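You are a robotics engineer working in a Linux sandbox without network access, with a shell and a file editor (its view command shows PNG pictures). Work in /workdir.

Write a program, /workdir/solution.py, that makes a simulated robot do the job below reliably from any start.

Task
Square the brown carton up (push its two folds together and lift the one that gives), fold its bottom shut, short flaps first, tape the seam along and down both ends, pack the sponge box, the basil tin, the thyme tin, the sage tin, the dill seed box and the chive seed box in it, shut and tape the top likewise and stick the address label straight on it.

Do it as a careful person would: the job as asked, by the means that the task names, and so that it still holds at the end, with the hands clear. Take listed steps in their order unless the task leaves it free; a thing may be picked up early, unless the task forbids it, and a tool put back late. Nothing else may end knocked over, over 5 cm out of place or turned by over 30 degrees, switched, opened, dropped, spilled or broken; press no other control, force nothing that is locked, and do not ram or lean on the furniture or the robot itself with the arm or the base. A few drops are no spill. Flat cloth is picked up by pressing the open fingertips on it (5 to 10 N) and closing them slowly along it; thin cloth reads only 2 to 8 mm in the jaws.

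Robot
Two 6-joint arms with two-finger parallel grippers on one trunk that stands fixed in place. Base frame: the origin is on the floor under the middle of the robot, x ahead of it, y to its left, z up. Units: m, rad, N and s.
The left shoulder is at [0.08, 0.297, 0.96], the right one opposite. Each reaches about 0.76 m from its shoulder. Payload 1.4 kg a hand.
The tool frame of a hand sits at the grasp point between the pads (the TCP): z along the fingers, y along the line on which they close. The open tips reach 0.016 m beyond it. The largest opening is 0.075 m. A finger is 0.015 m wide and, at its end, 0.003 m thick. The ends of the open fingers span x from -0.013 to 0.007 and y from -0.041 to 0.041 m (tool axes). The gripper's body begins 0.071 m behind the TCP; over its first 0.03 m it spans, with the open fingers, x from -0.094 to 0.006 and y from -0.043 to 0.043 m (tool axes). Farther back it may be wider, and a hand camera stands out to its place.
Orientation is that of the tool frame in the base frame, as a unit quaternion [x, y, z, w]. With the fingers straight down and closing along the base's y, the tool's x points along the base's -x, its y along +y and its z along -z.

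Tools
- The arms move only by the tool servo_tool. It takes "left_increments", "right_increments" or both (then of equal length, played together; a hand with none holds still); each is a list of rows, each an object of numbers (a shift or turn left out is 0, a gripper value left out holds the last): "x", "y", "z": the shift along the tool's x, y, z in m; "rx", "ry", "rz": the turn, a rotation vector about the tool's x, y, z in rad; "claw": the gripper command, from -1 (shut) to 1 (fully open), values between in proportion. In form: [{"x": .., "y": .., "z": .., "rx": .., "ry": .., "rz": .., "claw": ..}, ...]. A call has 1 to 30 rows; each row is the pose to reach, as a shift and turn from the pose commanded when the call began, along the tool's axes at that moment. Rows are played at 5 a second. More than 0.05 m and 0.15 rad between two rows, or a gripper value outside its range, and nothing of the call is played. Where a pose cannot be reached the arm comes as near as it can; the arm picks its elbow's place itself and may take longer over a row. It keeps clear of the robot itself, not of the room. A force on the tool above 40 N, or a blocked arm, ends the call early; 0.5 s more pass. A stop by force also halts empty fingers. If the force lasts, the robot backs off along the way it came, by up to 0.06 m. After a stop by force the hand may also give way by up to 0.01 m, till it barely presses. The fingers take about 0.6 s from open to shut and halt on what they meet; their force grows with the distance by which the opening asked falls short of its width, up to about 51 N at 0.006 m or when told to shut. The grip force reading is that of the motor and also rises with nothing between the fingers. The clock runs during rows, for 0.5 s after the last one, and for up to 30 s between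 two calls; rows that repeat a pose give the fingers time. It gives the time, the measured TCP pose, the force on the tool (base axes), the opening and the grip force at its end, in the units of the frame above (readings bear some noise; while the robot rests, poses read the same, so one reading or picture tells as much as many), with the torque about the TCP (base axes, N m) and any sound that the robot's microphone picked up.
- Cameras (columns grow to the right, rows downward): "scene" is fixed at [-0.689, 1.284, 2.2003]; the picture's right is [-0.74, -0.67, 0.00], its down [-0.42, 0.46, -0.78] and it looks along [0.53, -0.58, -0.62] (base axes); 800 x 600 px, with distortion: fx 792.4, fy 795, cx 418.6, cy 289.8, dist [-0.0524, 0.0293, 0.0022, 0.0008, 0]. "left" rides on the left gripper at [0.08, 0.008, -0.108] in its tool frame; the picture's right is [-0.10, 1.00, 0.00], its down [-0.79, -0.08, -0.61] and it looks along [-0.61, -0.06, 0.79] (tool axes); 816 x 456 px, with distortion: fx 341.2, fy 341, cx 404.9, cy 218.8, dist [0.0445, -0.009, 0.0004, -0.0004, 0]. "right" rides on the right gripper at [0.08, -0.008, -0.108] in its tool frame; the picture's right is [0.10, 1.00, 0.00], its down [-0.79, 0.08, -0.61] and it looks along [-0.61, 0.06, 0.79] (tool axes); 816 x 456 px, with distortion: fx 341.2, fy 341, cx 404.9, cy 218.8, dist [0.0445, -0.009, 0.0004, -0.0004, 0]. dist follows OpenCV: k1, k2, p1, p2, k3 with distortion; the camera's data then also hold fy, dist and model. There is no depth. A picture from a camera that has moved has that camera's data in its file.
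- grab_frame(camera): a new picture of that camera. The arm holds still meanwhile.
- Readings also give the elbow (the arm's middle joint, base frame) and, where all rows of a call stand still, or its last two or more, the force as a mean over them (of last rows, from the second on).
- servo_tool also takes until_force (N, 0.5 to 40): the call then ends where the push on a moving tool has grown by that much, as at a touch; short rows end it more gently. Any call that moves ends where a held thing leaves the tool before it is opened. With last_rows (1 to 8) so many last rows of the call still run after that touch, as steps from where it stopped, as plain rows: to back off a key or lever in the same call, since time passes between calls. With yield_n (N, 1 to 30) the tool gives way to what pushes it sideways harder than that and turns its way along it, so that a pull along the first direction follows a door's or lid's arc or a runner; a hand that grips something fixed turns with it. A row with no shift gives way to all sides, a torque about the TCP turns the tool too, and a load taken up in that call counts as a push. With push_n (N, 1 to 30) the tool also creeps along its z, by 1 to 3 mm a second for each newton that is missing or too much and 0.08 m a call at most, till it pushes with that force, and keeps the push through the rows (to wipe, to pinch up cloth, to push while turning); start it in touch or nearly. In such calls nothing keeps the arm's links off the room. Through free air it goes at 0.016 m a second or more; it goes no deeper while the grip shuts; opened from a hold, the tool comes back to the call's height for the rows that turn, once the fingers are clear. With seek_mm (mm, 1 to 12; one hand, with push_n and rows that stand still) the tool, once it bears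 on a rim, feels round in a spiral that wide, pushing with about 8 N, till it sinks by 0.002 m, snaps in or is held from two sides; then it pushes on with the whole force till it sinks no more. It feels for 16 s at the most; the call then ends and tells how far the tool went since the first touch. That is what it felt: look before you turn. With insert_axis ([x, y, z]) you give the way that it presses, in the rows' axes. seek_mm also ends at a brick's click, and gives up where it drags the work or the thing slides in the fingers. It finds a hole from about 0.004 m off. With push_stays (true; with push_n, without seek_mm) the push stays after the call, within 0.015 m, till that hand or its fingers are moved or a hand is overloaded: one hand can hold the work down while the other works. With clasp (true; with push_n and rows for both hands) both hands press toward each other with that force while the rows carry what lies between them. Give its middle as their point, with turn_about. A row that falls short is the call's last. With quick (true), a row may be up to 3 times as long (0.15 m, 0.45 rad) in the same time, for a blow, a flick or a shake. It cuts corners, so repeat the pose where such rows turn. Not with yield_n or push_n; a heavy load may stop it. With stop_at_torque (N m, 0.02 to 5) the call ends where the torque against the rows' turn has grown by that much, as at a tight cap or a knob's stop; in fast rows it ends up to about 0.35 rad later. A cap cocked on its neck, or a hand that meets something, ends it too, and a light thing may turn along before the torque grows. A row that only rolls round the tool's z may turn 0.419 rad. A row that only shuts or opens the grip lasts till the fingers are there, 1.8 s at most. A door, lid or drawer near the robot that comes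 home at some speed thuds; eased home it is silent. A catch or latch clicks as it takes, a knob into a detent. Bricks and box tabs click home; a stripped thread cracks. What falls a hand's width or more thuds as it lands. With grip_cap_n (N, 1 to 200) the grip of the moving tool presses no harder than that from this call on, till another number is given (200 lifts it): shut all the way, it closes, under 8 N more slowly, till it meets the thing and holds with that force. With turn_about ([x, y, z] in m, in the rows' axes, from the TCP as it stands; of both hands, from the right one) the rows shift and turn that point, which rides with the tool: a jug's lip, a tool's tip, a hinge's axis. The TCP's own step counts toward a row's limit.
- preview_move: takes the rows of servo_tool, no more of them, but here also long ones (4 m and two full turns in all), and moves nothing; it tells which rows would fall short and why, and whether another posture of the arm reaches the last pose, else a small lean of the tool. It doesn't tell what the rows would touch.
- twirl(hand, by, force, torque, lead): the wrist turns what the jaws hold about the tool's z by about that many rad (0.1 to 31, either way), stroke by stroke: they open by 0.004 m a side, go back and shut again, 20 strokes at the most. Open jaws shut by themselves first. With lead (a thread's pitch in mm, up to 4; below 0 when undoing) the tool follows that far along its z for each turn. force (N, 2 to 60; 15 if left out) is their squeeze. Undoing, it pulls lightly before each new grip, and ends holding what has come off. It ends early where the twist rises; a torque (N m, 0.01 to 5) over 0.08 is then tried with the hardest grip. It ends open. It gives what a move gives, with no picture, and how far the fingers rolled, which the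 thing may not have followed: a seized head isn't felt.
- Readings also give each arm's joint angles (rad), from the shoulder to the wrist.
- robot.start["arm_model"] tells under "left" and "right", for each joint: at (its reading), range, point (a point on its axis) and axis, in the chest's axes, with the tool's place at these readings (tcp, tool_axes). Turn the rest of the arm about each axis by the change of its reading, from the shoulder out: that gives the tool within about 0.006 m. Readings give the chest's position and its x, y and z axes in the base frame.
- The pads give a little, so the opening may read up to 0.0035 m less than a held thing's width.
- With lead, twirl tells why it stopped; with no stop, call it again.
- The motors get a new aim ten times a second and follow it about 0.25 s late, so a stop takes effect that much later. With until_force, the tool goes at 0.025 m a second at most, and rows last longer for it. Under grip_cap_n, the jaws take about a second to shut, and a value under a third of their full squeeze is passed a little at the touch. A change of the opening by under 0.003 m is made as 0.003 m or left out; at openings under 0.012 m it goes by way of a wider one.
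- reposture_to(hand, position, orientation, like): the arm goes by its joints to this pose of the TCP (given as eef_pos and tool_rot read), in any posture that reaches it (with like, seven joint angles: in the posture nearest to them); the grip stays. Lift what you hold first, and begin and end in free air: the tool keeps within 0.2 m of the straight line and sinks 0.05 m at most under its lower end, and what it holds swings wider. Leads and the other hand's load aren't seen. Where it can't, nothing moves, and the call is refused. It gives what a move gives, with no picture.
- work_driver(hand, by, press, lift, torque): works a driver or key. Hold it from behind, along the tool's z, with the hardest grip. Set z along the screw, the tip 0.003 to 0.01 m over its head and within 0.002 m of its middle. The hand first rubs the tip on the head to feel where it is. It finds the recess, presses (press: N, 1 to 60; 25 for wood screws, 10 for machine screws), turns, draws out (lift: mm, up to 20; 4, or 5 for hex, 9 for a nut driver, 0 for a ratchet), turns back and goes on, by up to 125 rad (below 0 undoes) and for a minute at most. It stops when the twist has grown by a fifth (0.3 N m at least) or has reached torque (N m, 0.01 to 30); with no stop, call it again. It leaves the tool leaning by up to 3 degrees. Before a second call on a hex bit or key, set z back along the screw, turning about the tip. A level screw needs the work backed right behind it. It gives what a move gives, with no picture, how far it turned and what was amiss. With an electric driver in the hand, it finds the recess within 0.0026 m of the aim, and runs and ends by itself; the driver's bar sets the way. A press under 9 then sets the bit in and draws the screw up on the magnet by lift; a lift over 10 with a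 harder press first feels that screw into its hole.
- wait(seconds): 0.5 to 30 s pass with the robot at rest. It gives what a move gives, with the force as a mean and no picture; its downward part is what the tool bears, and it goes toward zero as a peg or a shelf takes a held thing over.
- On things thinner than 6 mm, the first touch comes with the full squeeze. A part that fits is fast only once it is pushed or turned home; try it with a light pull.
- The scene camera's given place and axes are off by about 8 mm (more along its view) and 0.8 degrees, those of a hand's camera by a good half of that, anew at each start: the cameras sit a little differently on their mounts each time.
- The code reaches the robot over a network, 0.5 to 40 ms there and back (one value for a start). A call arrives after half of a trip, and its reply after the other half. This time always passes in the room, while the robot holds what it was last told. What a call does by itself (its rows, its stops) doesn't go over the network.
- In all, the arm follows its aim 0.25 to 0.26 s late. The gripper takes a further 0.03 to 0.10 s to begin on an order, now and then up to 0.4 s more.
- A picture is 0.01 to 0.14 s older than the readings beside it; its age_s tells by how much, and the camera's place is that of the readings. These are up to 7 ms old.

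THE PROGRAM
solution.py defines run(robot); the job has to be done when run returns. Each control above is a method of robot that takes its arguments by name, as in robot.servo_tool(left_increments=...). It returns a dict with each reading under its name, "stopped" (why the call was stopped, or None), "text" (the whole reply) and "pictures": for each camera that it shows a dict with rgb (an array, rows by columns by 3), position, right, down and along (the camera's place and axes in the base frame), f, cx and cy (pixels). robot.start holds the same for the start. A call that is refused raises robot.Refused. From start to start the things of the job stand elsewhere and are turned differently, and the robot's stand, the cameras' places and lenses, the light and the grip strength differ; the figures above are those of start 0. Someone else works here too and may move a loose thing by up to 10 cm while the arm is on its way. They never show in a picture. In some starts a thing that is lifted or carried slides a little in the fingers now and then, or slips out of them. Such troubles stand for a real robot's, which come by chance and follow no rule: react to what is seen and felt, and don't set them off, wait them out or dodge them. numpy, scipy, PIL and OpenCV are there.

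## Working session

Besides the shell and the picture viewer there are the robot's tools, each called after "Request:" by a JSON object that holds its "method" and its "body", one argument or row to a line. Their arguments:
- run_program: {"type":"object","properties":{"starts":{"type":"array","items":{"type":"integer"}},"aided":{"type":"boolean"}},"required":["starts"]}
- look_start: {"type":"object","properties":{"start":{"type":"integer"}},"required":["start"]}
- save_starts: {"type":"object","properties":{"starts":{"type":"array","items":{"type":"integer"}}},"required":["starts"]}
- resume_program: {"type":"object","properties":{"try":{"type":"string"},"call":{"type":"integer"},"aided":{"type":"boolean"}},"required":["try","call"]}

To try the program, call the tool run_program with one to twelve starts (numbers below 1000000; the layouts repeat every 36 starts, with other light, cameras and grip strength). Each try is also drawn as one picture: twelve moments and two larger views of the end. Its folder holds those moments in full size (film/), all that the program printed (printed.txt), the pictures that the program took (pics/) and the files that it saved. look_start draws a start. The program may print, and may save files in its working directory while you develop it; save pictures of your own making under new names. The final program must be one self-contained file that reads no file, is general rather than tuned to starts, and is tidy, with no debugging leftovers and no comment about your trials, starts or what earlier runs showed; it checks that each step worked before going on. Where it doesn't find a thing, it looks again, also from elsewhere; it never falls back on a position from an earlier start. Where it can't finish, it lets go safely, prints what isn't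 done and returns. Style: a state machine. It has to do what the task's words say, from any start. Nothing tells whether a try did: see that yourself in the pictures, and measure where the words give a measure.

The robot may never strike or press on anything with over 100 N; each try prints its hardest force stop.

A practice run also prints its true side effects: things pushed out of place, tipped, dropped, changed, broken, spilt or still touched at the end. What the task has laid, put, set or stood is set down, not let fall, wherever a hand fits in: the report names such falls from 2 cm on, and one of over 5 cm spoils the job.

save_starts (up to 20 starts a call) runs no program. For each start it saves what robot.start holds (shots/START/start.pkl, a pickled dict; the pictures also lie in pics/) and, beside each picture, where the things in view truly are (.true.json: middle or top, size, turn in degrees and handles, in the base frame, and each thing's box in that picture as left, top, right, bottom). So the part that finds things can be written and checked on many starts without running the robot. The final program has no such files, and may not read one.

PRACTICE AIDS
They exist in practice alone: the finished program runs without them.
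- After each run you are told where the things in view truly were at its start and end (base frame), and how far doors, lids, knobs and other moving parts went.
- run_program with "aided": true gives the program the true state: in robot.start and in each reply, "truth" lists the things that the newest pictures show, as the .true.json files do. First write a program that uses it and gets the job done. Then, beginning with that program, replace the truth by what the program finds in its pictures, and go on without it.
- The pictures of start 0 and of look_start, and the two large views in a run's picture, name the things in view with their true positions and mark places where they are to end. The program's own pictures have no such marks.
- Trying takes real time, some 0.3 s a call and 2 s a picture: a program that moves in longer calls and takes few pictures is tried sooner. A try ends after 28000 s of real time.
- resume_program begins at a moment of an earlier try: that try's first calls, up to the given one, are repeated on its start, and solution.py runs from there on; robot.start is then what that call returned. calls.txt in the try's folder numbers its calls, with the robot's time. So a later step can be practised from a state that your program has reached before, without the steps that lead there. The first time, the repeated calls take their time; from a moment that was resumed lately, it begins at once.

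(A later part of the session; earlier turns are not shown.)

```bash
cd /workdir && cat src/g_touches.py src/c_rig.py
```

```text
# ------------------------------------------------------------------ how the hands meet the things
# A touch is a tool pose and the force that its fingertip exerts, both in the carton's frame: x across
# the carton and away from the robot, y along it to the left, z up.

CAGE = 0.045  # how far the jaws are open round a fold


def fingertip(p, R, point=FINGERTIP):
    return pose(p, R) @ pose(-np.asarray(point))


def leaning(hand, lean, pitch=0.0):
    """Fingers down, with the wrist leaning out to the hand's own side."""
    return Ry(pitch) @ Rx(-SIDE[hand] * lean) @ DOWN


def lifted(touches, heights):
    return {hand: (raised(T, heights[hand]), force) for hand, (T, force) in touches.items()}


def on_flat(height, force=0.0):
    """Both hands on top of the flat carton."""
    return {hand: (fingertip((-0.01, 0.09 * side - 0.015, 0.01 - 0.002 * side + height), leaning(hand, 0.6, -0.15)), -Z * force)
            for hand, side in SIDE.items()}


def at_folds(angle, force=0.0, gap=0.0, height=0.0):
    """The left hand stops one fold of the flat carton while the right one lifts the other by an angle.

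    At first the fingers stand nearly upright and push level with the creases, or they would slip over the folds or wedge them shut."""
    stop = vec(-0.01, 0.112 + gap, 0.001)
    fold = vec(-0.01, -0.11 - gap - 0.152 * np.cos(angle), 0.152 * np.sin(max(angle, rad(2))) + 0.0017)
    push, seat = unit(stop - fold) * force, -Z * (2.5 + force / 5) * (height == 0)
    left, right = np.interp(deg(angle), (25, 85, 110), (0.3, 0.65, 0.95)), np.interp(deg(angle), (25, 45), (0.15, 0))
    return {LEFT: (fingertip(stop + Z * height, leaning(LEFT, left, -0.15)), seat - push),
            RIGHT: (fingertip(fold + Z * height, leaning(RIGHT, right, -0.15)), push)}


def over_fold(angle, force=NO_FORCE, gap=0.0, height=0.0):
    """The right hand's open jaws on the lifted fold, with one fingertip on top of the tube and the other behind the fold."""
    depth = CAGE * np.sin(0.35)
    p = vec(-0.01, -0.113 - gap - 0.152 * np.cos(angle) + depth * min(0.365, 1 / np.tan(angle)), 0.152 * np.sin(angle) + 0.001 - depth + height)
    return {RIGHT: (fingertip(p, leaning(RIGHT, 0.35, -0.15), (0, -CAGE / 2, 0.016)), force)}


def caging(angle, force=0.0, gap=0.0, height=0.0):
    """The right hand has the lifted fold in its open jaws, while the left one stops the other fold."""
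    touches = at_folds(angle, force, gap, height)
    return touches | over_fold(angle, touches[RIGHT][1], gap, height)


def rising(lying, goal, angle, lift=0.0):
    """The middle of the open tube on its way from lying to standing, with z toward its bottom flaps."""
    height = WALL * np.cos(angle) + (HEIGHT / 2 + FLAP) * np.sin(angle) + lift
    return raised(blend(lying, goal, angle / (np.pi / 2)), height) @ pose(R=Ry(angle - np.pi / 2))


def on_flap(hand, slant, tilt=0.0, drop=0.0, depth=0.028):
    """The jaws round the edge of the tube's upper long flap, in the frame that rising gives."""
    side = SIDE[hand]
    R = axes((0, -side * np.sin(slant), -np.cos(slant)), (0, side * np.cos(slant), -np.sin(slant)))
    return pose((WALL - BOARD / 2, side * 0.04, HEIGHT / 2 + FLAP), Ry(tilt)) @ pose((drop, 0, -depth), R)


def flipping(hand, slant, lying, goal):
    """The poses that stand the tube up: lift the flap's edge with open jaws, then pinch it and turn it upright."""
    start, caged = rising(lying, goal, 0), rad(30)
    reach = [start @ on_flap(hand, slant, caged, depth=depth) for depth in (-0.035, 0.028)]
    tip = [rising(lying, goal, a) @ on_flap(hand, slant, caged - a, 0.02) for a in np.linspace(0, caged, 3)]
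    pinch = rising(lying, goal, caged) @ on_flap(hand, slant, depth=0.02)
    turn = [rising(lying, goal, a, 0.025) @ on_flap(hand, slant, depth=0.02) for a in np.linspace(caged, np.pi / 2, 6)]
    return reach, tip, pinch, turn


def at_ends(gap=0.0, force=0.0, height=-0.022):
    """The closed fingertips on the two short walls."""
    return {hand: (fingertip((0, side * (END + 0.003 + gap), height), leaning(hand, rad(30), 0.3 * side - 0.4)),
                   -Y * side * force) for hand, side in SIDE.items()}


def on_short_flaps(angle, force=0.0, gap=0.0):
    touches, lean = {}, rad(np.interp(deg(angle), (0, 90, 140, 160), (30, 15, 0, -4)))
    for hand, side in SIDE.items():
        out, along = vec(0, side * np.cos(angle), np.sin(angle)), vec(0, -side * np.sin(angle), np.cos(angle))
        radius = np.interp(deg(angle), (90, 170), (0.052, 0.044))
        p = vec(-0.032, side * (END - BOARD / 2), 0) + along * radius + out * (0.005 + gap)
        touches[hand] = fingertip(p, leaning(hand, lean)), -out * force
    return touches


def on_long_flap(hand, angle, radius, force=NO_FORCE, gap=0.0):
    """The left hand works the far flap and the right hand the near one; a force's x points inward.

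    The left fingers first bear aslant on the flap's edge, which holds the carton down and keeps it from tipping."""
    side = SIDE[hand]
    if hand == LEFT:
        slant = rad(np.interp(deg(angle), (25, 50), (25, 10))) * (radius > 0.05)
        R, gap = leaning(hand, rad(45), -slant), gap + (FLAP - radius) * np.tan(max(slant - angle, 0))
    else:
        R = leaning(hand, rad(45), angle / 9 - rad(25)) @ Rz(-np.pi / 2)
    out, along = vec(side * np.cos(angle), 0, np.sin(angle)), vec(-side * np.sin(angle), 0, np.cos(angle))
    p = vec(side * (WALL - BOARD / 2), 0, 0) + along * radius + out * (0.002 + gap)
    return fingertip(p, R, (0.007, -side * 0.003, 0.016)), force * vec(-side, 1, 1)


def spreading(out, height=0.0, force=0.0):
    """The fingertips inside the long flaps and so far out beyond the walls, in line so that they don't turn the carton."""
    turns = {LEFT: leaning(LEFT, rad(50), rad(6)), RIGHT: leaning(RIGHT, rad(45), -rad(25)) @ Rz(-np.pi / 2)}
    return {hand: (fingertip((-side * (WALL - BOARD + out), 0, 0.06 + height), turns[hand], (0.007, -side * 0.003, 0.016)),
                   -X * side * force)
            for hand, side in SIDE.items()}


def astride(height=0.0, force=NO_FORCE):
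    """The left hand's open fingers on both long flaps."""
    return {LEFT: (fingertip((0, 0.05, 0.004 + height), leaning(LEFT, rad(15)) @ Rz(np.pi / 2), (0.007, 0, 0.016)), force)}


def on_corner(height=0.0, force=0.0):
    """Both left fingertips, edge on so that they don't sink in, on the far corner of the top and out of the tape gun's way."""
    R = Rz(rad(50)) @ Ry(rad(64)) @ DOWN @ Rz(rad(178))
    return {LEFT: (fingertip((0.058, 0.055, 0.003 + height), R, (0.007, 0, 0.016)), -Z * force)}


def on_axle(x, z, pitch, gap=0.0, force=0.0):
    """The closed fingertips as an axle through the short walls, for the carton to swing on."""
    return {hand: (fingertip((x - 0.004 * side, side * (END + 0.002 + gap), z), leaning(hand, rad(38), rad(pitch))),
                   force * vec(0, -side, 0.07)) for hand, side in SIDE.items()}


def on_seam(along, height, lean=0.0):
    """The tape gun with its roller so far along the seam and over the top, leaning forward by some degrees."""
    return pose((0, along, 0.003 + height), Rx(-rad(lean)) @ np.column_stack([-Z, -Y, -X])) @ pose(-ROLLER)


# The right tool in the gun's frame: for moving it about, and for taping with its nose down.
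CARRYING_HOLDS = [pose((-0.068, -0.017, 0), Ry(-lean) @ DOWN) for lean in (0.55, 0.4, 0.25, 0.1)]
TAPING_HOLD = pose((-0.045, -0.017, 0), DOWN @ Rz(np.pi))


def bearing(G, hold, force=NO_FORCE):
    """The right hand's command for having the gun at G, with its roller exerting a force."""
    T, back = G @ hold, inv(hold)
    return pressing(RIGHT, T, GUN_WEIGHT, apply(back, GUN_CENTRE)) @ inv(T) @ pressing(RIGHT, T, force, apply(back, ROLLER))


def packing_lean(along):
    """The hand fits in the carton only if it leans the more, the farther along it reaches."""
    return rad(5) + 6.5 * along


def on_ware(ware, lean):
    return fingertip((0, 0, ware.size[2] / 2 - 0.015), Ry(-lean) @ np.diag([1.0, -1, -1]))


def in_carton(ware, lean, across, along, height):
    """The left tool holding a ware so high over the carton's floor, in the floor's frame.

    A ware that is set down aslant tips over its low edge, which is allowed for."""
    tilt = lean - packing_lean(along)
    along += 0.42 * (ware.size[2] * np.sin(tilt) + ware.size[0] * np.sign(tilt) * (1 - np.cos(tilt)))
    R = Rz(np.pi / 2) @ Rx(-8 * across) @ Ry(lean - packing_lean(along))
    return pose((across, along, height + ware.size[2] / 2), R) @ on_ware(ware, lean)


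def shaft(floor):
    """The open carton's walls and flaps, as boxes."""
    sides = ((WALL - BOARD, END), (END - BOARD, WALL)) * 2
    return [(floor @ pose(R=Rz(k * np.pi / 2)) @ pose((inside + 0.03, 0, 0.085)), vec(0.03, span + 0.06, 0.085))
            for k, (inside, span) in enumerate(sides)]


def on_label(along=0.0, height=0.0):
    """The right jaws round the label's free end, pointing down along it, in the label's frame."""
    R = Ry(rad(40)) @ Rz(rad(-18)) @ np.column_stack([Y, Z, X])
    return fingertip((along - 0.045, 0, height), R, (-0.003, 0, 0.016))


def unrolling(slope, height=0.0):
    """The right hand holding the label taut at a slope in degrees, with its other end stuck where it belongs."""
    return raised(LABEL_PLACE, height) @ on_label(0.0897 - 0.087 * np.cos(rad(slope)), 0.0103 + 0.087 * np.sin(rad(slope)))


def smoothing(along, height=0.0, force=0.0):
    return {LEFT: (fingertip(apply(LABEL_PLACE, (along, 0, height)), leaning(LEFT, rad(30))), -Z * force)}


# What the hands must be able to reach in each step.
SQUARING = [at_folds(0, gap=0.008), at_folds(rad(48)), caging(rad(25), gap=0.012)]
SQUARED = [caging(rad(75)), caging(rad(112)), over_fold(rad(140)),
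           *({LEFT: (T, NO_FORCE)} for T in flipping(LEFT, rad(30), pose(), pose())[0])]
FOLDING_YAWS, TURNING_YAWS, LABELLING_YAWS = (0, 10, 20), (-8, 0, 8), (-10, 0, 10)
FOLDING = [on_short_flaps(0, gap=0.02), on_short_flaps(rad(140)),
           {hand: on_long_flap(hand, 0, 0.061, gap=0.02) for hand in HANDS},
           {hand: on_long_flap(hand, 0, -0.015, gap=0.015) for hand in HANDS}]
TAPING = [on_seam(-0.15, -0.06), on_seam(-0.16, 0.03), on_seam(-0.11, 0.018), on_seam(0.03, 0.012, 26), on_seam(0.125, 0.012, 52),
          on_seam(0.148, -0.015, 52), on_seam(0.125, -0.066, 33), on_seam(0.155, -0.04, 40), on_seam(0.15, 0.035, 45)]
# The axle's place and the hands' pitch in each quarter turn: up till the carton hangs aslant, back, down onto
# its far edge, and forward over that edge.
FIRST_QUARTER = [(-0.055, 0.125, -55), (-0.04, 0.197, 8), (-0.075, 0.197, 8), (-0.07, 0.181, 8), (-0.025, 0.173, 12),
                 (0.005, 0.158, 15), (0.015, 0.132, 15)]
SECOND_QUARTER = [(-0.045, WALL, -30), (-0.04, 0.14, 10), (-0.1, 0.14, 10), (-0.095, 0.121, 10), (-0.05, 0.12, 12),
                  (-0.02, 0.11, 15), (-0.01, 0.095, 15)]
TURNING = [on_axle(x, z + TABLE - BOTTOM_UP, pitch, 0.02) for x, z, pitch in FIRST_QUARTER[::2] + SECOND_QUARTER[::2]]
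PACKING = [{LEFT: (raised(in_carton(ware, 0, ware.across, ware.along, ware.base), TABLE + 0.008 - UPRIGHT), NO_FORCE)}
           for ware in WARES[:4]]
LABELLING = [{RIGHT: (unrolling(slope, height), NO_FORCE)} for slope, height in ((52, 0.05), (2, 0))] + [smoothing(-0.05)]
# The closed fingers push the first ware against the near wall.
MAKING_ROOM = [fingertip((across, 0.006, height), Rz(np.pi / 2) @ Rx(roll) @ Ry(-0.1) @ np.diag([1.0, -1, -1]))
               for across, height, roll in ((0.035, 0.06, -0.15), (0.035, 0.026, -0.15), (-0.014, 0.026, 0.05), (0, 0.07, 0))]


# ------------------------------------------------------------------ moving

TABLE = 0.74
HEADROOM = 0.0035  # the hands keep this much above their poses, as the arms are stiff upright and would press hard
ROW_TIME = 0.2
NO_FORCE, NO_LOAD = np.zeros(3), np.zeros((0, 4))
SHOULDERS = balls([shoulder(hand) + Z * up for hand in HANDS for up in (-0.04, 0.01)], 0.06)


class Trouble(Exception):
    """A step did not work."""


class Slipped(Trouble):
    """A held thing left the fingers."""


class Rig:
    """Both arms, in calibrated poses, and what they must keep clear of."""

    def __init__(self, robot):
        self.robot = robot
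        self.reply = robot.start
        self.errors = {hand: np.zeros(15) for hand in HANDS}
        self.aim = {hand: self.at(hand) for hand in HANDS}
        self.adrift, self.astray = set(HANDS), set()
        self.loads = dict.fromkeys(HANDS, NO_LOAD)
        self.obstacles = {'table': (pose((0.7, 0, TABLE - 0.3)), vec(0.5, 1.2, 0.3)),
                          'stand': (pose((0, 0, 0.868)), vec(0.14, 0.48, 0.028)),
                          'column': (pose((0, 0, 0.5)), vec(0.1, 0.1, 0.35)),
                          'mast': (pose((-0.04, 0, 1.3)), vec(0.03, 0.03, 0.4))}
        self.random = np.random.default_rng(0)

    def calibrate(self, errors):
        told = {hand: self.told(hand, self.aim[hand]) for hand in HANDS}
        self.errors = dict(zip(HANDS, errors))
        self.aim = {hand: self.true(hand, told[hand]) for hand in HANDS}

    def true(self, hand, T):
        """Where the tool is when the motors read T."""
        q = inverse(hand, T)[0]
        return raised(actual(hand, q, self.errors[hand]) @ inv(forward(hand, q)) @ T, -HEADROOM)

    def told(self, hand, T):
        """What the motors read when the tool is at T."""
        guess = T
        for _ in range(3):
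            guess = guess @ inv(self.true(hand, guess)) @ T
        return guess

    def reading(self, hand):
        return pose(self.reply[hand + '_eef_pos'], Rotation.from_quat(self.reply[hand + '_tool_rot']).as_matrix())

    def at(self, hand):
        return self.true(hand, self.reading(hand))

    def tip(self, hand):
        return apply(self.at(hand), FINGERTIP)

    def joints(self, hand):
        return np.delete(self.reply[hand + '_joint angles'], 2)

    def width(self, hand):
        return self.reply[hand + '_gripper_width']

    def force(self, hand):
        return np.array(self.reply[hand + '_contact_force'])

    def margin(self, hand, T):
        """How far the joints keep from their limits with the tool at T."""
        return inverse(hand, self.told(hand, T))[1]

    def anchor(self, hand):
        """Moves count from the commanded pose, which is not known after a stop: set it to where the hand is."""
        with contextlib.suppress(self.robot.Refused):
            reply, T = self.reply, self.at(hand)
            self.reply = self.robot.reposture_to(hand=hand, position=list(reply[hand + '_eef_pos']), like=list(reply[hand + '_joint angles']),
                                                 orientation=list(reply[hand + '_tool_rot']))
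            self.aim[hand] = T
            if not self.reply['stopped']:
                self.adrift.discard(hand)
                self.astray.discard(hand)

    def play(self, rows, opening=None, **options):
        """Play rows of {hand: pose}; opening is {hand: metres between the jaws}, with 0 for shut."""
        elbows = [[inverse(hand, self.told(hand, T))[0][2] for T in (self.aim[hand], rows[-1][hand])] for hand in rows[0]]
        if any(min(ends) < STRETCHED and np.ptp(ends) > 0.05 for ends in elbows):
            rows = rows + rows[-1:] * 10
        while rows:
            for hand in self.adrift & set(rows[0]):
                self.anchor(hand)
            sent = {hand: [reachable(hand, self.told(hand, row[hand])) for row in rows[:30]] for hand in rows[0]}
            increments = {}
            for hand, poses in sent.items():
                back = inv(self.told(hand, self.aim[hand]))
                steps = [np.r_[D[:3, 3], rotvec(D[:3, :3])].tolist() for D in (back @ T for T in poses)]
                claw = {'claw': min(2 * float(opening[hand]) / JAW - 1, 1)} if hand in (opening or ()) else {}
                increments[hand + '_increments'] = [dict(zip(('x', 'y', 'z', 'rx', 'ry', 'rz'), s), **claw) for s in steps]
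            try:
                self.reply = self.robot.servo_tool(**increments, **options)
            except self.robot.Refused as refusal:
                raise Trouble(f'a move was refused: {refusal}')
            stopped = self.reply['stopped']
            short = re.search(r'out of reach.*?row (\d+).*?short by ([\d.]+) m and ([\d.]+) rad', self.reply['text'])
            slip = re.search(r'row (\d+).*left the tool', stopped or '')
            played = int((slip or short).group(1)) if slip or short else min(len(rows), 30)
            nearly = short and float(short.group(2)) <= 0.012 and float(short.group(3)) <= 0.1
            for hand, poses in sent.items():
                self.aim[hand] = self.at(hand) if stopped else self.true(hand, poses[played - 1])
            if stopped or short:
                (self.astray if nearly and not stopped else self.adrift).update(sent)
            if slip and any(len(self.loads[hand]) for hand in sent):
                raise Slipped('what was held slipped from the fingers')
            if short and not nearly or stopped and not slip:
                raise Trouble('a hand met something' if stopped else 'a pose was out of reach')
            rows = rows[played:]

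    def move(self, *stops, speed=0.1, turn=0.5, dwell=0, **options):
        """Move the hands together in straight lines through stops of {hand: pose}."""
        rows, last = [], {hand: self.aim[hand] for stop in stops for hand in stop}
        for stop in stops:
            goal = {**last, **stop}
            seconds = max(max(vec(*apart(last[hand], goal[hand])) / (speed, turn)) for hand in goal)
            count = max(1, int(np.ceil(seconds / ROW_TIME - 0.01)))
            rows += [{hand: blend(last[hand], goal[hand], k / count) for hand in goal} for k in range(1, count + 1)]
            last = goal
        self.play(rows + [last] * dwell, **options)

    def follow(self, hand, *poses, **options):
        self.move(*({hand: T} for T in poses), **options)

    def grip(self, hand, opening, force=200):
        self.play([{hand: self.aim[hand]}] * 5, {hand: opening}, grip_cap_n=force)

    def wait(self, seconds):
        self.reply = self.robot.wait(seconds=seconds)

    def picture(self, hand):
        return self.robot.grab_frame(camera=hand)['pictures'][hand]

    def parts(self, hand):
        T, links = arm_parts(hand, inverse(hand, self.at(hand))[0])
        return links + [carried(T, part) for part in hand_parts(round(self.width(hand), 3))]

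    def shape(self, hand, q, width=None, bare=False):
        T, links = arm_parts(hand, q)
        tool = hand_parts(round(self.width(hand) if width is None else width, 3))
        return np.concatenate([*links, carried(T, np.concatenate([*tool, NO_LOAD if bare else self.loads[hand]]))])

    def gaps(self, spheres, boxes):
        return np.min([box_distance(spheres[:, :3], *box) for box in boxes], axis=0) - spheres[:, 3]

    def around(self, ignore=()):
        return [box for name, box in self.obstacles.items() if not name.startswith(ignore)]

    def clearance(self, hand, q, width=None, ignore=(), other=None):
        """The least distance of an arm from the obstacles and the other arm's spheres, and from the shoulders below its elbow."""
        spheres = self.shape(hand, q, width)
        gap = min(self.gaps(spheres, self.around(ignore)).min(), between(spheres[5:], SHOULDERS))
        if other is None:
            return gap
        return min(gap, between(spheres, other) - 0.01)

    def eased(self, hand, T, point, boxes, width=0.0, room=0.01, hold=1.0):
        """The pose near T that is within reach and leaves room to the boxes; a point of the tool is held in place."""
        def moved(x):
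            return T @ pose(point) @ nudge(x) @ pose(-point)

        def faults(x):
            q, margins = solve(hand, moved(x))
            tight = np.maximum(room - self.gaps(self.shape(hand, q, width, bare=True), boxes), 0)
            return np.r_[hold * x[:3], 0.025 * x[3:], tight, 0.3 * np.maximum(0.08 - margins, 0)]

        if not faults(np.zeros(6)).any():
            return T
        return moved(least_squares(faults, np.zeros(6), x_scale=[0.1] * 3 + [1] * 3, max_nfev=20, ftol=1e-3).x)

    def poised(self, hand, T, force=NO_FORCE, point=FINGERTIP, width=0.0):
        """The command that has a point of the tool, placed as at T, exert a force on the carton."""
        T = self.eased(hand, T, point, self.around(('carton', 'table')), width, room=0.008, hold=5)
        return pressing(hand, T, force, point)

    def standing(self, hand):
        return self.shape(hand, inverse(hand, self.at(hand))[0])

    def plan(self, hand, start, goal, width):
        """Joint waypoints from start to goal that keep clear of everything, or None."""
        other = self.standing(OTHER[hand])
        ends = [(q, self.clearance(hand, q, width, other=other)) for q in (start, goal)]

        def length(a, b):
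            return norm((a - b) * LEVERS, axis=-1)

        def free(a, b):
            for q in np.linspace(a, b, int(length(a, b) / 0.015) + 2)[1:]:
                need = min(0.035, *(gap + 0.15 * length(q, end) for end, gap in ends)) - 0.004
                if self.clearance(hand, q, width, other=other) < need:
                    return False
            return True

        if free(start, goal):
            return [start, goal]
        trees = [[start]], [[goal]]
        low = np.maximum(np.minimum(start, goal) - 0.9, LIMITS[:, 0] + 0.09)
        high = np.minimum(np.maximum(start, goal) + 0.9, LIMITS[:, 1] - 0.09)
        for attempt in range(1500):
            grown, far = trees[attempt % 2], trees[1 - attempt % 2]
            sample = self.random.uniform(low, high)
            branch = min(grown, key=lambda path: length(path[-1], sample))
            q = branch[-1] + (sample - branch[-1]) * min(1, 0.12 / length(branch[-1], sample))
            if not free(branch[-1], q):
                continue
            grown.append(branch + [q])
            near = min(far, key=lambda path: length(path[-1], q))
            if free(q, near[-1]):
                path = (grown[-1] + near[::-1])[::-1 if attempt % 2 else 1]
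                short = [start]
                while len(path) > 1:
                    skip = next(k for k in range(len(path) - 1, 0, -1) if k == 1 or free(path[0], path[k]))
                    path = path[skip:]
                    short.append(path[0])
                return short
        return None

    def travel(self, hand, T, opening=None, speed=0.22, dwell=0):
        """Take a hand through free air to T, setting its jaws on the way."""
        if hand in self.astray | self.adrift:
            self.anchor(hand)
        T = self.true(hand, reachable(hand, self.told(hand, T)))
        width = max(self.width(hand), opening or 0)
        path = self.plan(hand, inverse(hand, self.aim[hand])[0], inverse(hand, T)[0], width)
        if path is None:
            raise Trouble(f'no free way for the {hand} hand')
        rows = []
        for a, b in zip(path, path[1:]):
            fine = [forward(hand, q) for q in np.linspace(a, b, 21)]
            seconds = 20 * max(max(vec(*apart(A, B)) / (speed, 3 * speed)) for A, B in zip(fine, fine[1:]))
            pace = np.ones(int(seconds / ROW_TIME) + 3)
            pace[[1, -2]], pace[[0, -1]] = 0.7, 0.35
            rows += [{hand: forward(hand, a + (b - a) * t)} for t in np.cumsum(pace) / pace.sum()]
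        self.play(rows + rows[-1:] * dwell, None if opening is None else {hand: opening})

    def back_off(self, hand, room=0.03):
        """Draw a hand straight away from whatever it is near."""
        for _ in range(3):
            T, other = self.at(hand), self.standing(OTHER[hand])

            def clear(T):
                q, margin = inverse(hand, T)
                return self.clearance(hand, q, other=other) + min(margin, 0)

            if clear(T) > room:
                return
            ways = [Z, -T[:3, 2]] + [unit(Rz(a) @ vec(1, 0, up)) for a in rad(range(0, 360, 45)) for up in (0.2, 1.2)]
            way = max(ways, key=lambda way: sum(clear(shifted(T, way * step)) for step in (0.01, 0.02, 0.04)))
            with contextlib.suppress(Trouble):
                self.follow(hand, shifted(T, way * 0.04), speed=0.06)
```

```bash
cd /workdir && cat dev2/over3.py dev2/mk3.sh dev2/y2.py dev2/ls.sh dev2/an.py
```

```text
# ---- development overlay
import pickle,glob,time,os,sys,traceback
np.set_printoptions(precision=4, suppress=True, linewidth=200)
V=vec; SH=-1
class DevRig(Rig):
    keep=False
    def __init__(s,robot):
        s.truth={}; s.fresh={}; s.n=0; s.marks=[]; s.verbose=False; Rig.__init__(s,robot); s.note(robot.start); s.fake=type(robot).__name__=='Fake'
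    def note(s,r):
        for t in r.get('truth') or []:
            s.truth[t['name']]=t
    def play(s,rows,*a,**k):
        where=[f for f in traceback.extract_stack() if f.name not in ('play','move','follow','work','travel','reach','grip','roll','go','come_over')][-1]
        m={h:min(s.margin(h,r[h]) for r in rows[::3]+rows[-1:]) for h in rows[0]}
        for h in m:
            if m[h]<-0.03 and s.fake: print('  limit',h,round(m[h],2),where.name,where.lineno)
        if s.fake:
            for h in rows[0]:
                g=min((s.gap(h,r[h]) for r in rows[::2]+rows[-1:]),key=lambda x:x[1])
                if g[1]<2: print('  gap',h,g,where.name,where.lineno)
        try: Rig.play(s,rows,*a,**k)
        finally:
            s.note(s.reply); log(s,where)
        if 'left the tool' in (s.reply['stopped'] or ''): print('[slip',round(s.reply['clock']),where.name,end='] ')
        if s.reply.get('sound'): print('[sound',round(s.reply['clock']),s.reply['sound'],where.name,end='] ')
    def grip(s,h,opening,**k):
        Rig.grip(s,h,opening,**k); f=sys._getframe(1)
        if s.fake and opening==0 and f.f_code.co_name in ('take_gun','pick'):
            s.robot.w[h]=f.f_locals['ware'].size[1] if 'ware' in f.f_locals else 0.022; s.reply=s.robot.rep()
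    def pic(s,c,tag=''):
        r=s.robot.grab_frame(camera=c); s.note(r); p=r['pictures'][c]
        if c in HANDS:
            C=s.at(c)@camera_mount(c,s.errors[c]); p=dict(p,position=C[:3,3],right=C[:3,0],down=C[:3,1],along=C[:3,2])
        p['hands']={h:(s.at(h),s.width(h)) for h in HANDS}; p['truth']=r.get('truth'); p['cam']=c; p['tag']=str(tag); s.n+=1; s.fresh={t['name']:t for t in r.get('truth') or []}
        s.keep and pickle.dump(p,open('shot%02d.pkl'%s.n,'wb')); return p
    def picture(s,h):
        if s.fake: return dict(rgb=np.zeros((4,4,3),np.uint8),f=341,fy=341,cx=400,cy=220,dist=[0]*5)
        r=s.robot.grab_frame(camera=h); s.note(r); s.fresh={t['name']:t for t in r.get('truth') or []}; return r['pictures'][h]
    def gap(s,h,T,ignore=('carton','table','tray','gun','board')):
        sp=s.shape(h,inverse(h,T)[0]); d={n:s.gaps(sp,[b]).min() for n,b in s.obstacles.items() if not n.startswith(ignore) and not n.endswith(('tin','box'))}
        n=min(d,key=d.get); return n,round(d[n]*1e3)
def brief(truth):
    d={x['name']:x for x in truth or []}
    o=' '.join(n.replace('brown carton ','').replace(' flap','').replace(' bottom','B').replace(' top','T').replace(' wall','W').replace('front','f').replace('back','b').replace('left','l').replace('right','r')+'%.0f'%x['now'] for n,x in sorted(d.items()) if 'now' in x)
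    for n in ('brown carton','green tape gun','address label'):
        c=d.get(n)
        if c: o+=f" |{n.split()[-1]} {c['centre']} {c['yaw']:.0f} {c['tilt']}"
    return o
def rolling(g):
    j=getattr(g,'job',None)
    if not j or j.hold is None or not j.bench.carton or j.bench.carton.lie is Lie.TUBE: return ''
    B=j.bench.carton.crease; G=inv(B)@g.at(RIGHT)@inv(j.hold); p=apply(G,ROLLER)-(0,0,0.003)
    return f" R{(p*1e3).round().astype(int).tolist()}L{deg(np.arctan2(-G[1,0],-G[2,0])):.0f}f{(B[:3,:3].T@g.force(RIGHT)).round().astype(int).tolist()}".replace('F','f') if norm(p)<0.2 else ''
def log(g,where):
    with open('log.txt','a') as f:
        r=g.reply; f.write(f"{r['clock']:.1f} {where.name}:{where.lineno} {brief(r.get('truth'))} "+' '.join(f"{h[0]}{(apply(g.at(h),FINGERTIP)*1e3).round().astype(int).tolist()}F{np.round(g.force(h)).astype(int).tolist()}w{g.width(h)*1e3:.0f}" for h in HANDS)+rolling(g)+(' STOP '+r['stopped'] if r['stopped'] else '')+''.join(re.findall(r'out of reach.*',r['text']))+'\n')
def lookat(h,eye,target,roll):
    f=unit(V(*target)-V(*eye)); return pose(eye,axes(f,np.cross(Z+1e-3*X,f))@Rz(roll))@inv(camera_mount(h))
def peek(g,h,eye,target,tag=''):
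    other=g.standing(OTHER[h]); best=[]
    for a in np.arange(0,6.28,0.2):
        T=lookat(h,eye,target,a)@camera_mount(h)@pose(R=Rx(-0.3))@inv(camera_mount(h)); q,m=inverse(h,T)
        best.append((min(m-0.08,0)*3+min(g.clearance(h,q,other=other),0.04)*10-0.02*norm(q-inverse(h,g.aim[h])[0]),a,T))
    sc,a,T=max(best,key=lambda x:x[0]); g.travel(h,T); return g.pic(h,tag)
def frozen(v): return dict(png=cv2.imencode('.png',v.rgb)[1],hand=v.hand,q=v.q,opening=v.opening,other_arm=v.other_arm,lens=v.lens,dist=v.dist,pose=v.pose)
def plain(c): return c and (c.place,c.lie.name,c.opening,c.flaps)
def note(g,text):
    with open('log.txt','a') as f: f.write(f"{g.reply['clock']:.1f} # {text}\n")
def true_carton(g):
    t=g.truth; c=t.get('brown carton')
    if not c or 'brown carton' not in g.fresh: return None
    now=lambda n,d=np.nan: rad(t['brown carton '+n]['now']) if 'brown carton '+n in g.fresh else d
    z,tilt=c['centre'][2],c['tilt']; opening=now('left wall',now('right wall',np.pi-now('back wall',np.pi/2))); yaw=wrap(rad(c['yaw']+90),np.pi); P=standing_at(*c['centre'][:2],yaw)
    if tilt<20: return Carton(P,Lie.TUBE,opening)
    if tilt>160: return Carton(P@pose((0,SH*0.0762*np.cos(opening),0)),Lie.ON_SIDE,opening)
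    if z>0.83: return Carton(P@pose((0.0762,SH*0.0762*np.cos(opening),0)),Lie.BOTTOM_UP,opening,V(*[now(n+' bottom flap') for n in ('back','left','front','right')]))
    return Carton(P@pose((-0.0762,SH*0.0762*np.cos(opening),0)),Lie.UPRIGHT,opening,V(*[now(n+' top flap') for n in ('front','left','back','right')]))
def off(A,B): D=inv(A)@B; return np.r_[D[:2,3]*1e3,deg(yaw_of(D))].round().astype(int).tolist()
def tell_carton(c): return f"{c.lie.name} {c.place[:2,3].round(3)} yaw {deg(yaw_of(c.place)):.0f} open {deg(c.opening):.0f} {deg(c.flaps).round()}"
_best=best; LAST=[None]
def best(fits): LAST[0]=_best(fits); return LAST[0]
class DevEyes(Eyes):
    count=0; taken=None
    def snap(s,h):
        v=Eyes.snap(s,h)
        if s.taken is not None: s.taken.append(v)
        return v
def watched(name,kind):
    def f(s,*a,**k):
        g,b=s.rig,s.bench
        if s.taken is not None: return getattr(Eyes,name)(s,*a,**k)
        s.taken=[]; before=dict(guesses=[plain(c) for c in b.cartons],gun0=b.gun,wares0=dict(b.wares)); t0=time.process_time(); r='TROUBLE'
        try: r=getattr(Eyes,name)(s,*a,**k); return r
        finally:
            views,s.taken=s.taken,None; t=g.truth; x=''
            if kind in ('carton','ends') and not isinstance(r,str):
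                c=true_carton(g); x=tell_carton(b.carton)+f" dz {s.sight.values[3]*1e3:.0f} vs guess {off(before['guesses'][0][0],b.carton.place)}"+(f" ERR {off(c.place,b.carton.place)} {c.lie.name*(c.lie!=b.carton.lie)} {deg(c.opening):.0f} {deg(c.flaps).round()}" if c else '')
            if kind=='ends': x+=f" bare {r} "+str([round(float(s.taped(side,d)),2) for side in (-1,1) for d in (0.012,0.032,0.05)])
            if kind=='gun' and 'green tape gun' in g.fresh: u=t['green tape gun']; x=f"moved {off(before['gun0'],b.gun)} ERR {off(standing_at(*u['centre'][:2],rad(u['yaw'])),b.gun)}"
            if kind=='ware':
                w=a[0]; x=f"{w.name} moved {off(before['wares0'][w.name],b.wares[w.name])}"
                if w.name in g.fresh: u=t[w.name]; x+=f" ERR {off(standing_at(*u['centre'][:2],yaw_of(b.wares[w.name])),b.wares[w.name])[:2]} {0 if w.round else deg(wrap(yaw_of(b.wares[w.name])-rad(u['yaw']+90*(w.name[0]=='c')),np.pi)):.0f}"
            if kind in ('hold','hanging'): x=str((LAST[0].values*np.r_[1e3,1e3,57.3,1e3,57.3][:len(LAST[0].values)]).round(1))
            note(g,f"{kind} n{len(views)} share {LAST[0].share if LAST[0] and kind not in ('confirm','survey') else 0:.2f} cpu {time.process_time()-t0:.0f} {x} {r if isinstance(r,str) else ''}")
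            s.count+=1; pickle.dump(dict(kind=kind,clock=g.reply['clock'],views=[frozen(v) for v in views],truth=g.truth,fresh=list(g.fresh),carton=plain(b.carton),gun=b.gun,station=b.station,tray=b.tray,at={h:g.at(h) for h in HANDS},errors=g.errors,args=[v.name if isinstance(v,Ware) else v if isinstance(v,np.ndarray) else None for v in a],**before),open('look%03d_%s.pkl'%(s.count,kind),'wb'))
    setattr(DevEyes,name,f)
for n,k in dict(survey='survey',find_carton='carton',confirm_carton='confirm',sees_bare_end='ends',find_gun='gun',find_hold='hold',find_ware='ware',find_wares='wares',find_label='label',find_hanging_label='hanging').items(): watched(n,k)
def mark(job):
    g,b=job.rig,job.bench
    g.marks.append(pickle.loads(pickle.dumps(dict(clock=g.reply['clock'],pos=g.reply['right_eef_pos']+g.reply['left_eef_pos'] if isinstance(g.reply['left_eef_pos'],list) else [*g.reply['right_eef_pos'],*g.reply['left_eef_pos']],tag=job.state.name,rig=dict(errors=g.errors,aim=g.aim,loads=g.loads,truth=g.truth),obstacles=g.obstacles,
        bench={k:getattr(b,k) for k in ('marks','station','gun','tray','wares')},cartons=[plain(c) for c in b.cartons],packed=len(job.packed),strips={k.name:v for k,v in job.strips.items()},job={k:getattr(job,k) for k in ('hold','tape_lacking','squeeze','fold_height','spreads')})))); pickle.dump(g.marks,open('marks3.pkl','wb'))
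def resume(job):
    g,b,r=job.rig,job.bench,job.rig.robot.start; p=[*r['right_eef_pos'],*r['left_eef_pos']]
    ms=[(abs(m['clock']-r['clock'])+100*norm(V(*p)-m['pos']),f,m) for f in sorted(glob.glob('/workdir/runs/*/marks3.pkl'))[-40:] for m in pickle.load(open(f,'rb'))]
    d,f,m=min(ms,key=lambda x:x[0]); print('resumed',f[14:-11],m['tag'],round(m['clock']),round(d,1))
    g.errors,g.loads,g.truth=m['rig']['errors'],m['rig']['loads'],m['rig']['truth']; g.aim={h:g.at(h) for h in HANDS}; g.obstacles.update(m['obstacles']); b.__dict__.update(m['bench']); job.__dict__.update(m['job'])
    b.set_carton(*[Carton(c[0],Lie[c[1]],c[2],c[3]) for c in m['cartons']]); job.packed=WARES[:m['packed']]; job.strips=Counter({Lie[k]:v for k,v in m['strips'].items()}); job.state=State[m['tag']]
class DevJob(Job):
    last=None; until=()
    def recover(s,e):
        print('  at',round(s.rig.reply['clock']),' '.join(f'{x.name}:{x.lineno}' for x in traceback.extract_tb(e.__traceback__)[2:] if x.name not in ('play','move','f'))); note(s.rig,f'TROUBLE {e}'); return Job.recover(s,e)
def staged(name):
    def f(s):
        if s.state in s.until: return State.DONE
        if s.bench.carton: mark(s)
        note(s.rig,f'STATE {name} {s.attempt}')
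        if s.state is not s.last: print(s.state.name,round(s.rig.reply['clock']),end='; ',flush=True); s.last=s.state
        return getattr(Job,name)(s)
    setattr(DevJob,name,f)
for st in State:
    if st is not State.DONE: staged(st.name.lower())
def begin(robot):
    g=DevRig(robot); b=Bench(g); g.job=job=DevJob(g,b,DevEyes(g,b))
    if robot.start['clock']>0: resume(job)
    return job
def run(robot):
    job=begin(robot)
    if robot.start['clock']>0: job.eyes.find_carton()
    job.carry_out(); job.until=(); job.leave(); print('END',job.state.name,round(job.rig.reply['clock']),'cpu',round(time.process_time()))
#!/bin/bash
cd /workdir; cat src/[a-z]_*.py dev2/over3.py "$@" > solution.py

def run(robot):
    job=begin(robot); g=job.rig; job.eyes.find_carton(); job.until=(State.TAPE,)
    w=job.work
    def work(B,*t,**k):
        if len(t)==10:
            w(B,*t[:3],**k); w(B,*t[3:5],**k); w(B,*t[5:],**k)
        else: w(B,*t,**k)
    job.work=work
    job.carry_out(); print(brief(list(g.truth.values())))
# ls.sh RUN from to : squaring log
awk -v a=$2 -v b=$3 '$1>=a && $1<=b' /workdir/runs/$1/log.txt | grep -vE ' look:| confirm ' | sed -E 's/[lrbf][TB]-?[0-9]+ //g; s/[rb]W[0-9]+ //g; s/\|(label|gun) \[[^]]*\] -?[0-9]+ [0-9]+//g; s/w0//g; s/open_up|break_open//; s/\|carton //; s/, /,/g; s/share.*TUBE//; s/\[ *-?[0-9]+\.[^]]*\]//2g' | cut -c1-${4:-135}
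import sys,re,glob
for run in sys.argv[1:]:
  for f in sorted(glob.glob(f'/workdir/runs/{run}*/log.txt')):
    print('==',f.split('/')[-2]); seq=[]; sh={}
    for l in open(f):
        t=l.split()[0].split('.')[0]
        if 'STOP' in l or 'out of reach,' in l: print('  ',t,l.split()[1],re.sub(r' \(the readings.*|approached as far as the arm can|: the force on the tool passed its limit at','',re.search(r'(STOP|out of reach).*',l).group(0))[:130])
        if ' # ' not in l: continue
        l=l.strip(); w=l.split(); kind=w[2]
        if kind=='STATE': seq.append(w[3]+w[4]); continue
        if kind=='TROUBLE': print('  ',l); continue
        n=int(w[3][1:]); s=float(w[5]); sh.setdefault(kind,[]).append(s)
        get=lambda key:(lambda m:[int(x) for x in m.group(1).split(',')] if m else [0,0,0])(re.search(key+r' \[([-\d, ]+)\]',l))
        e,mv=get('ERR'),get('(?:moved|vs guess)'); odd=max(map(abs,e[:2]))>6 or (e[2:] or [0])[0]**2>9 or max(map(abs,mv[:2]))>25 or abs(mv[2])>12 or 'TROUBLE' in l or 'bare True' in l
        odd|=kind in ('gun','ware') and n>1 or kind in('carton','ends') and n>2
        if kind in ('hold','hanging'): print('  ',t,kind,s,' '.join(w[8:]))
        elif kind=='ends' and not odd: print('  ',t,'ends',l[l.index('bare'):].replace(' ','').replace('0.','.'))
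        elif odd: print('  ',t,re.sub(r'cpu \d+ |dz -?\d+ |share ','',' '.join(w[2:])).replace('. ',' ').replace('  ',' ')[:170])
    print('  ',' '.join(s for s in seq if s[-1] not in '01'),'| min share',{k:min(v) for k,v in sh.items() if k not in('confirm','survey','hold','hanging')})
```

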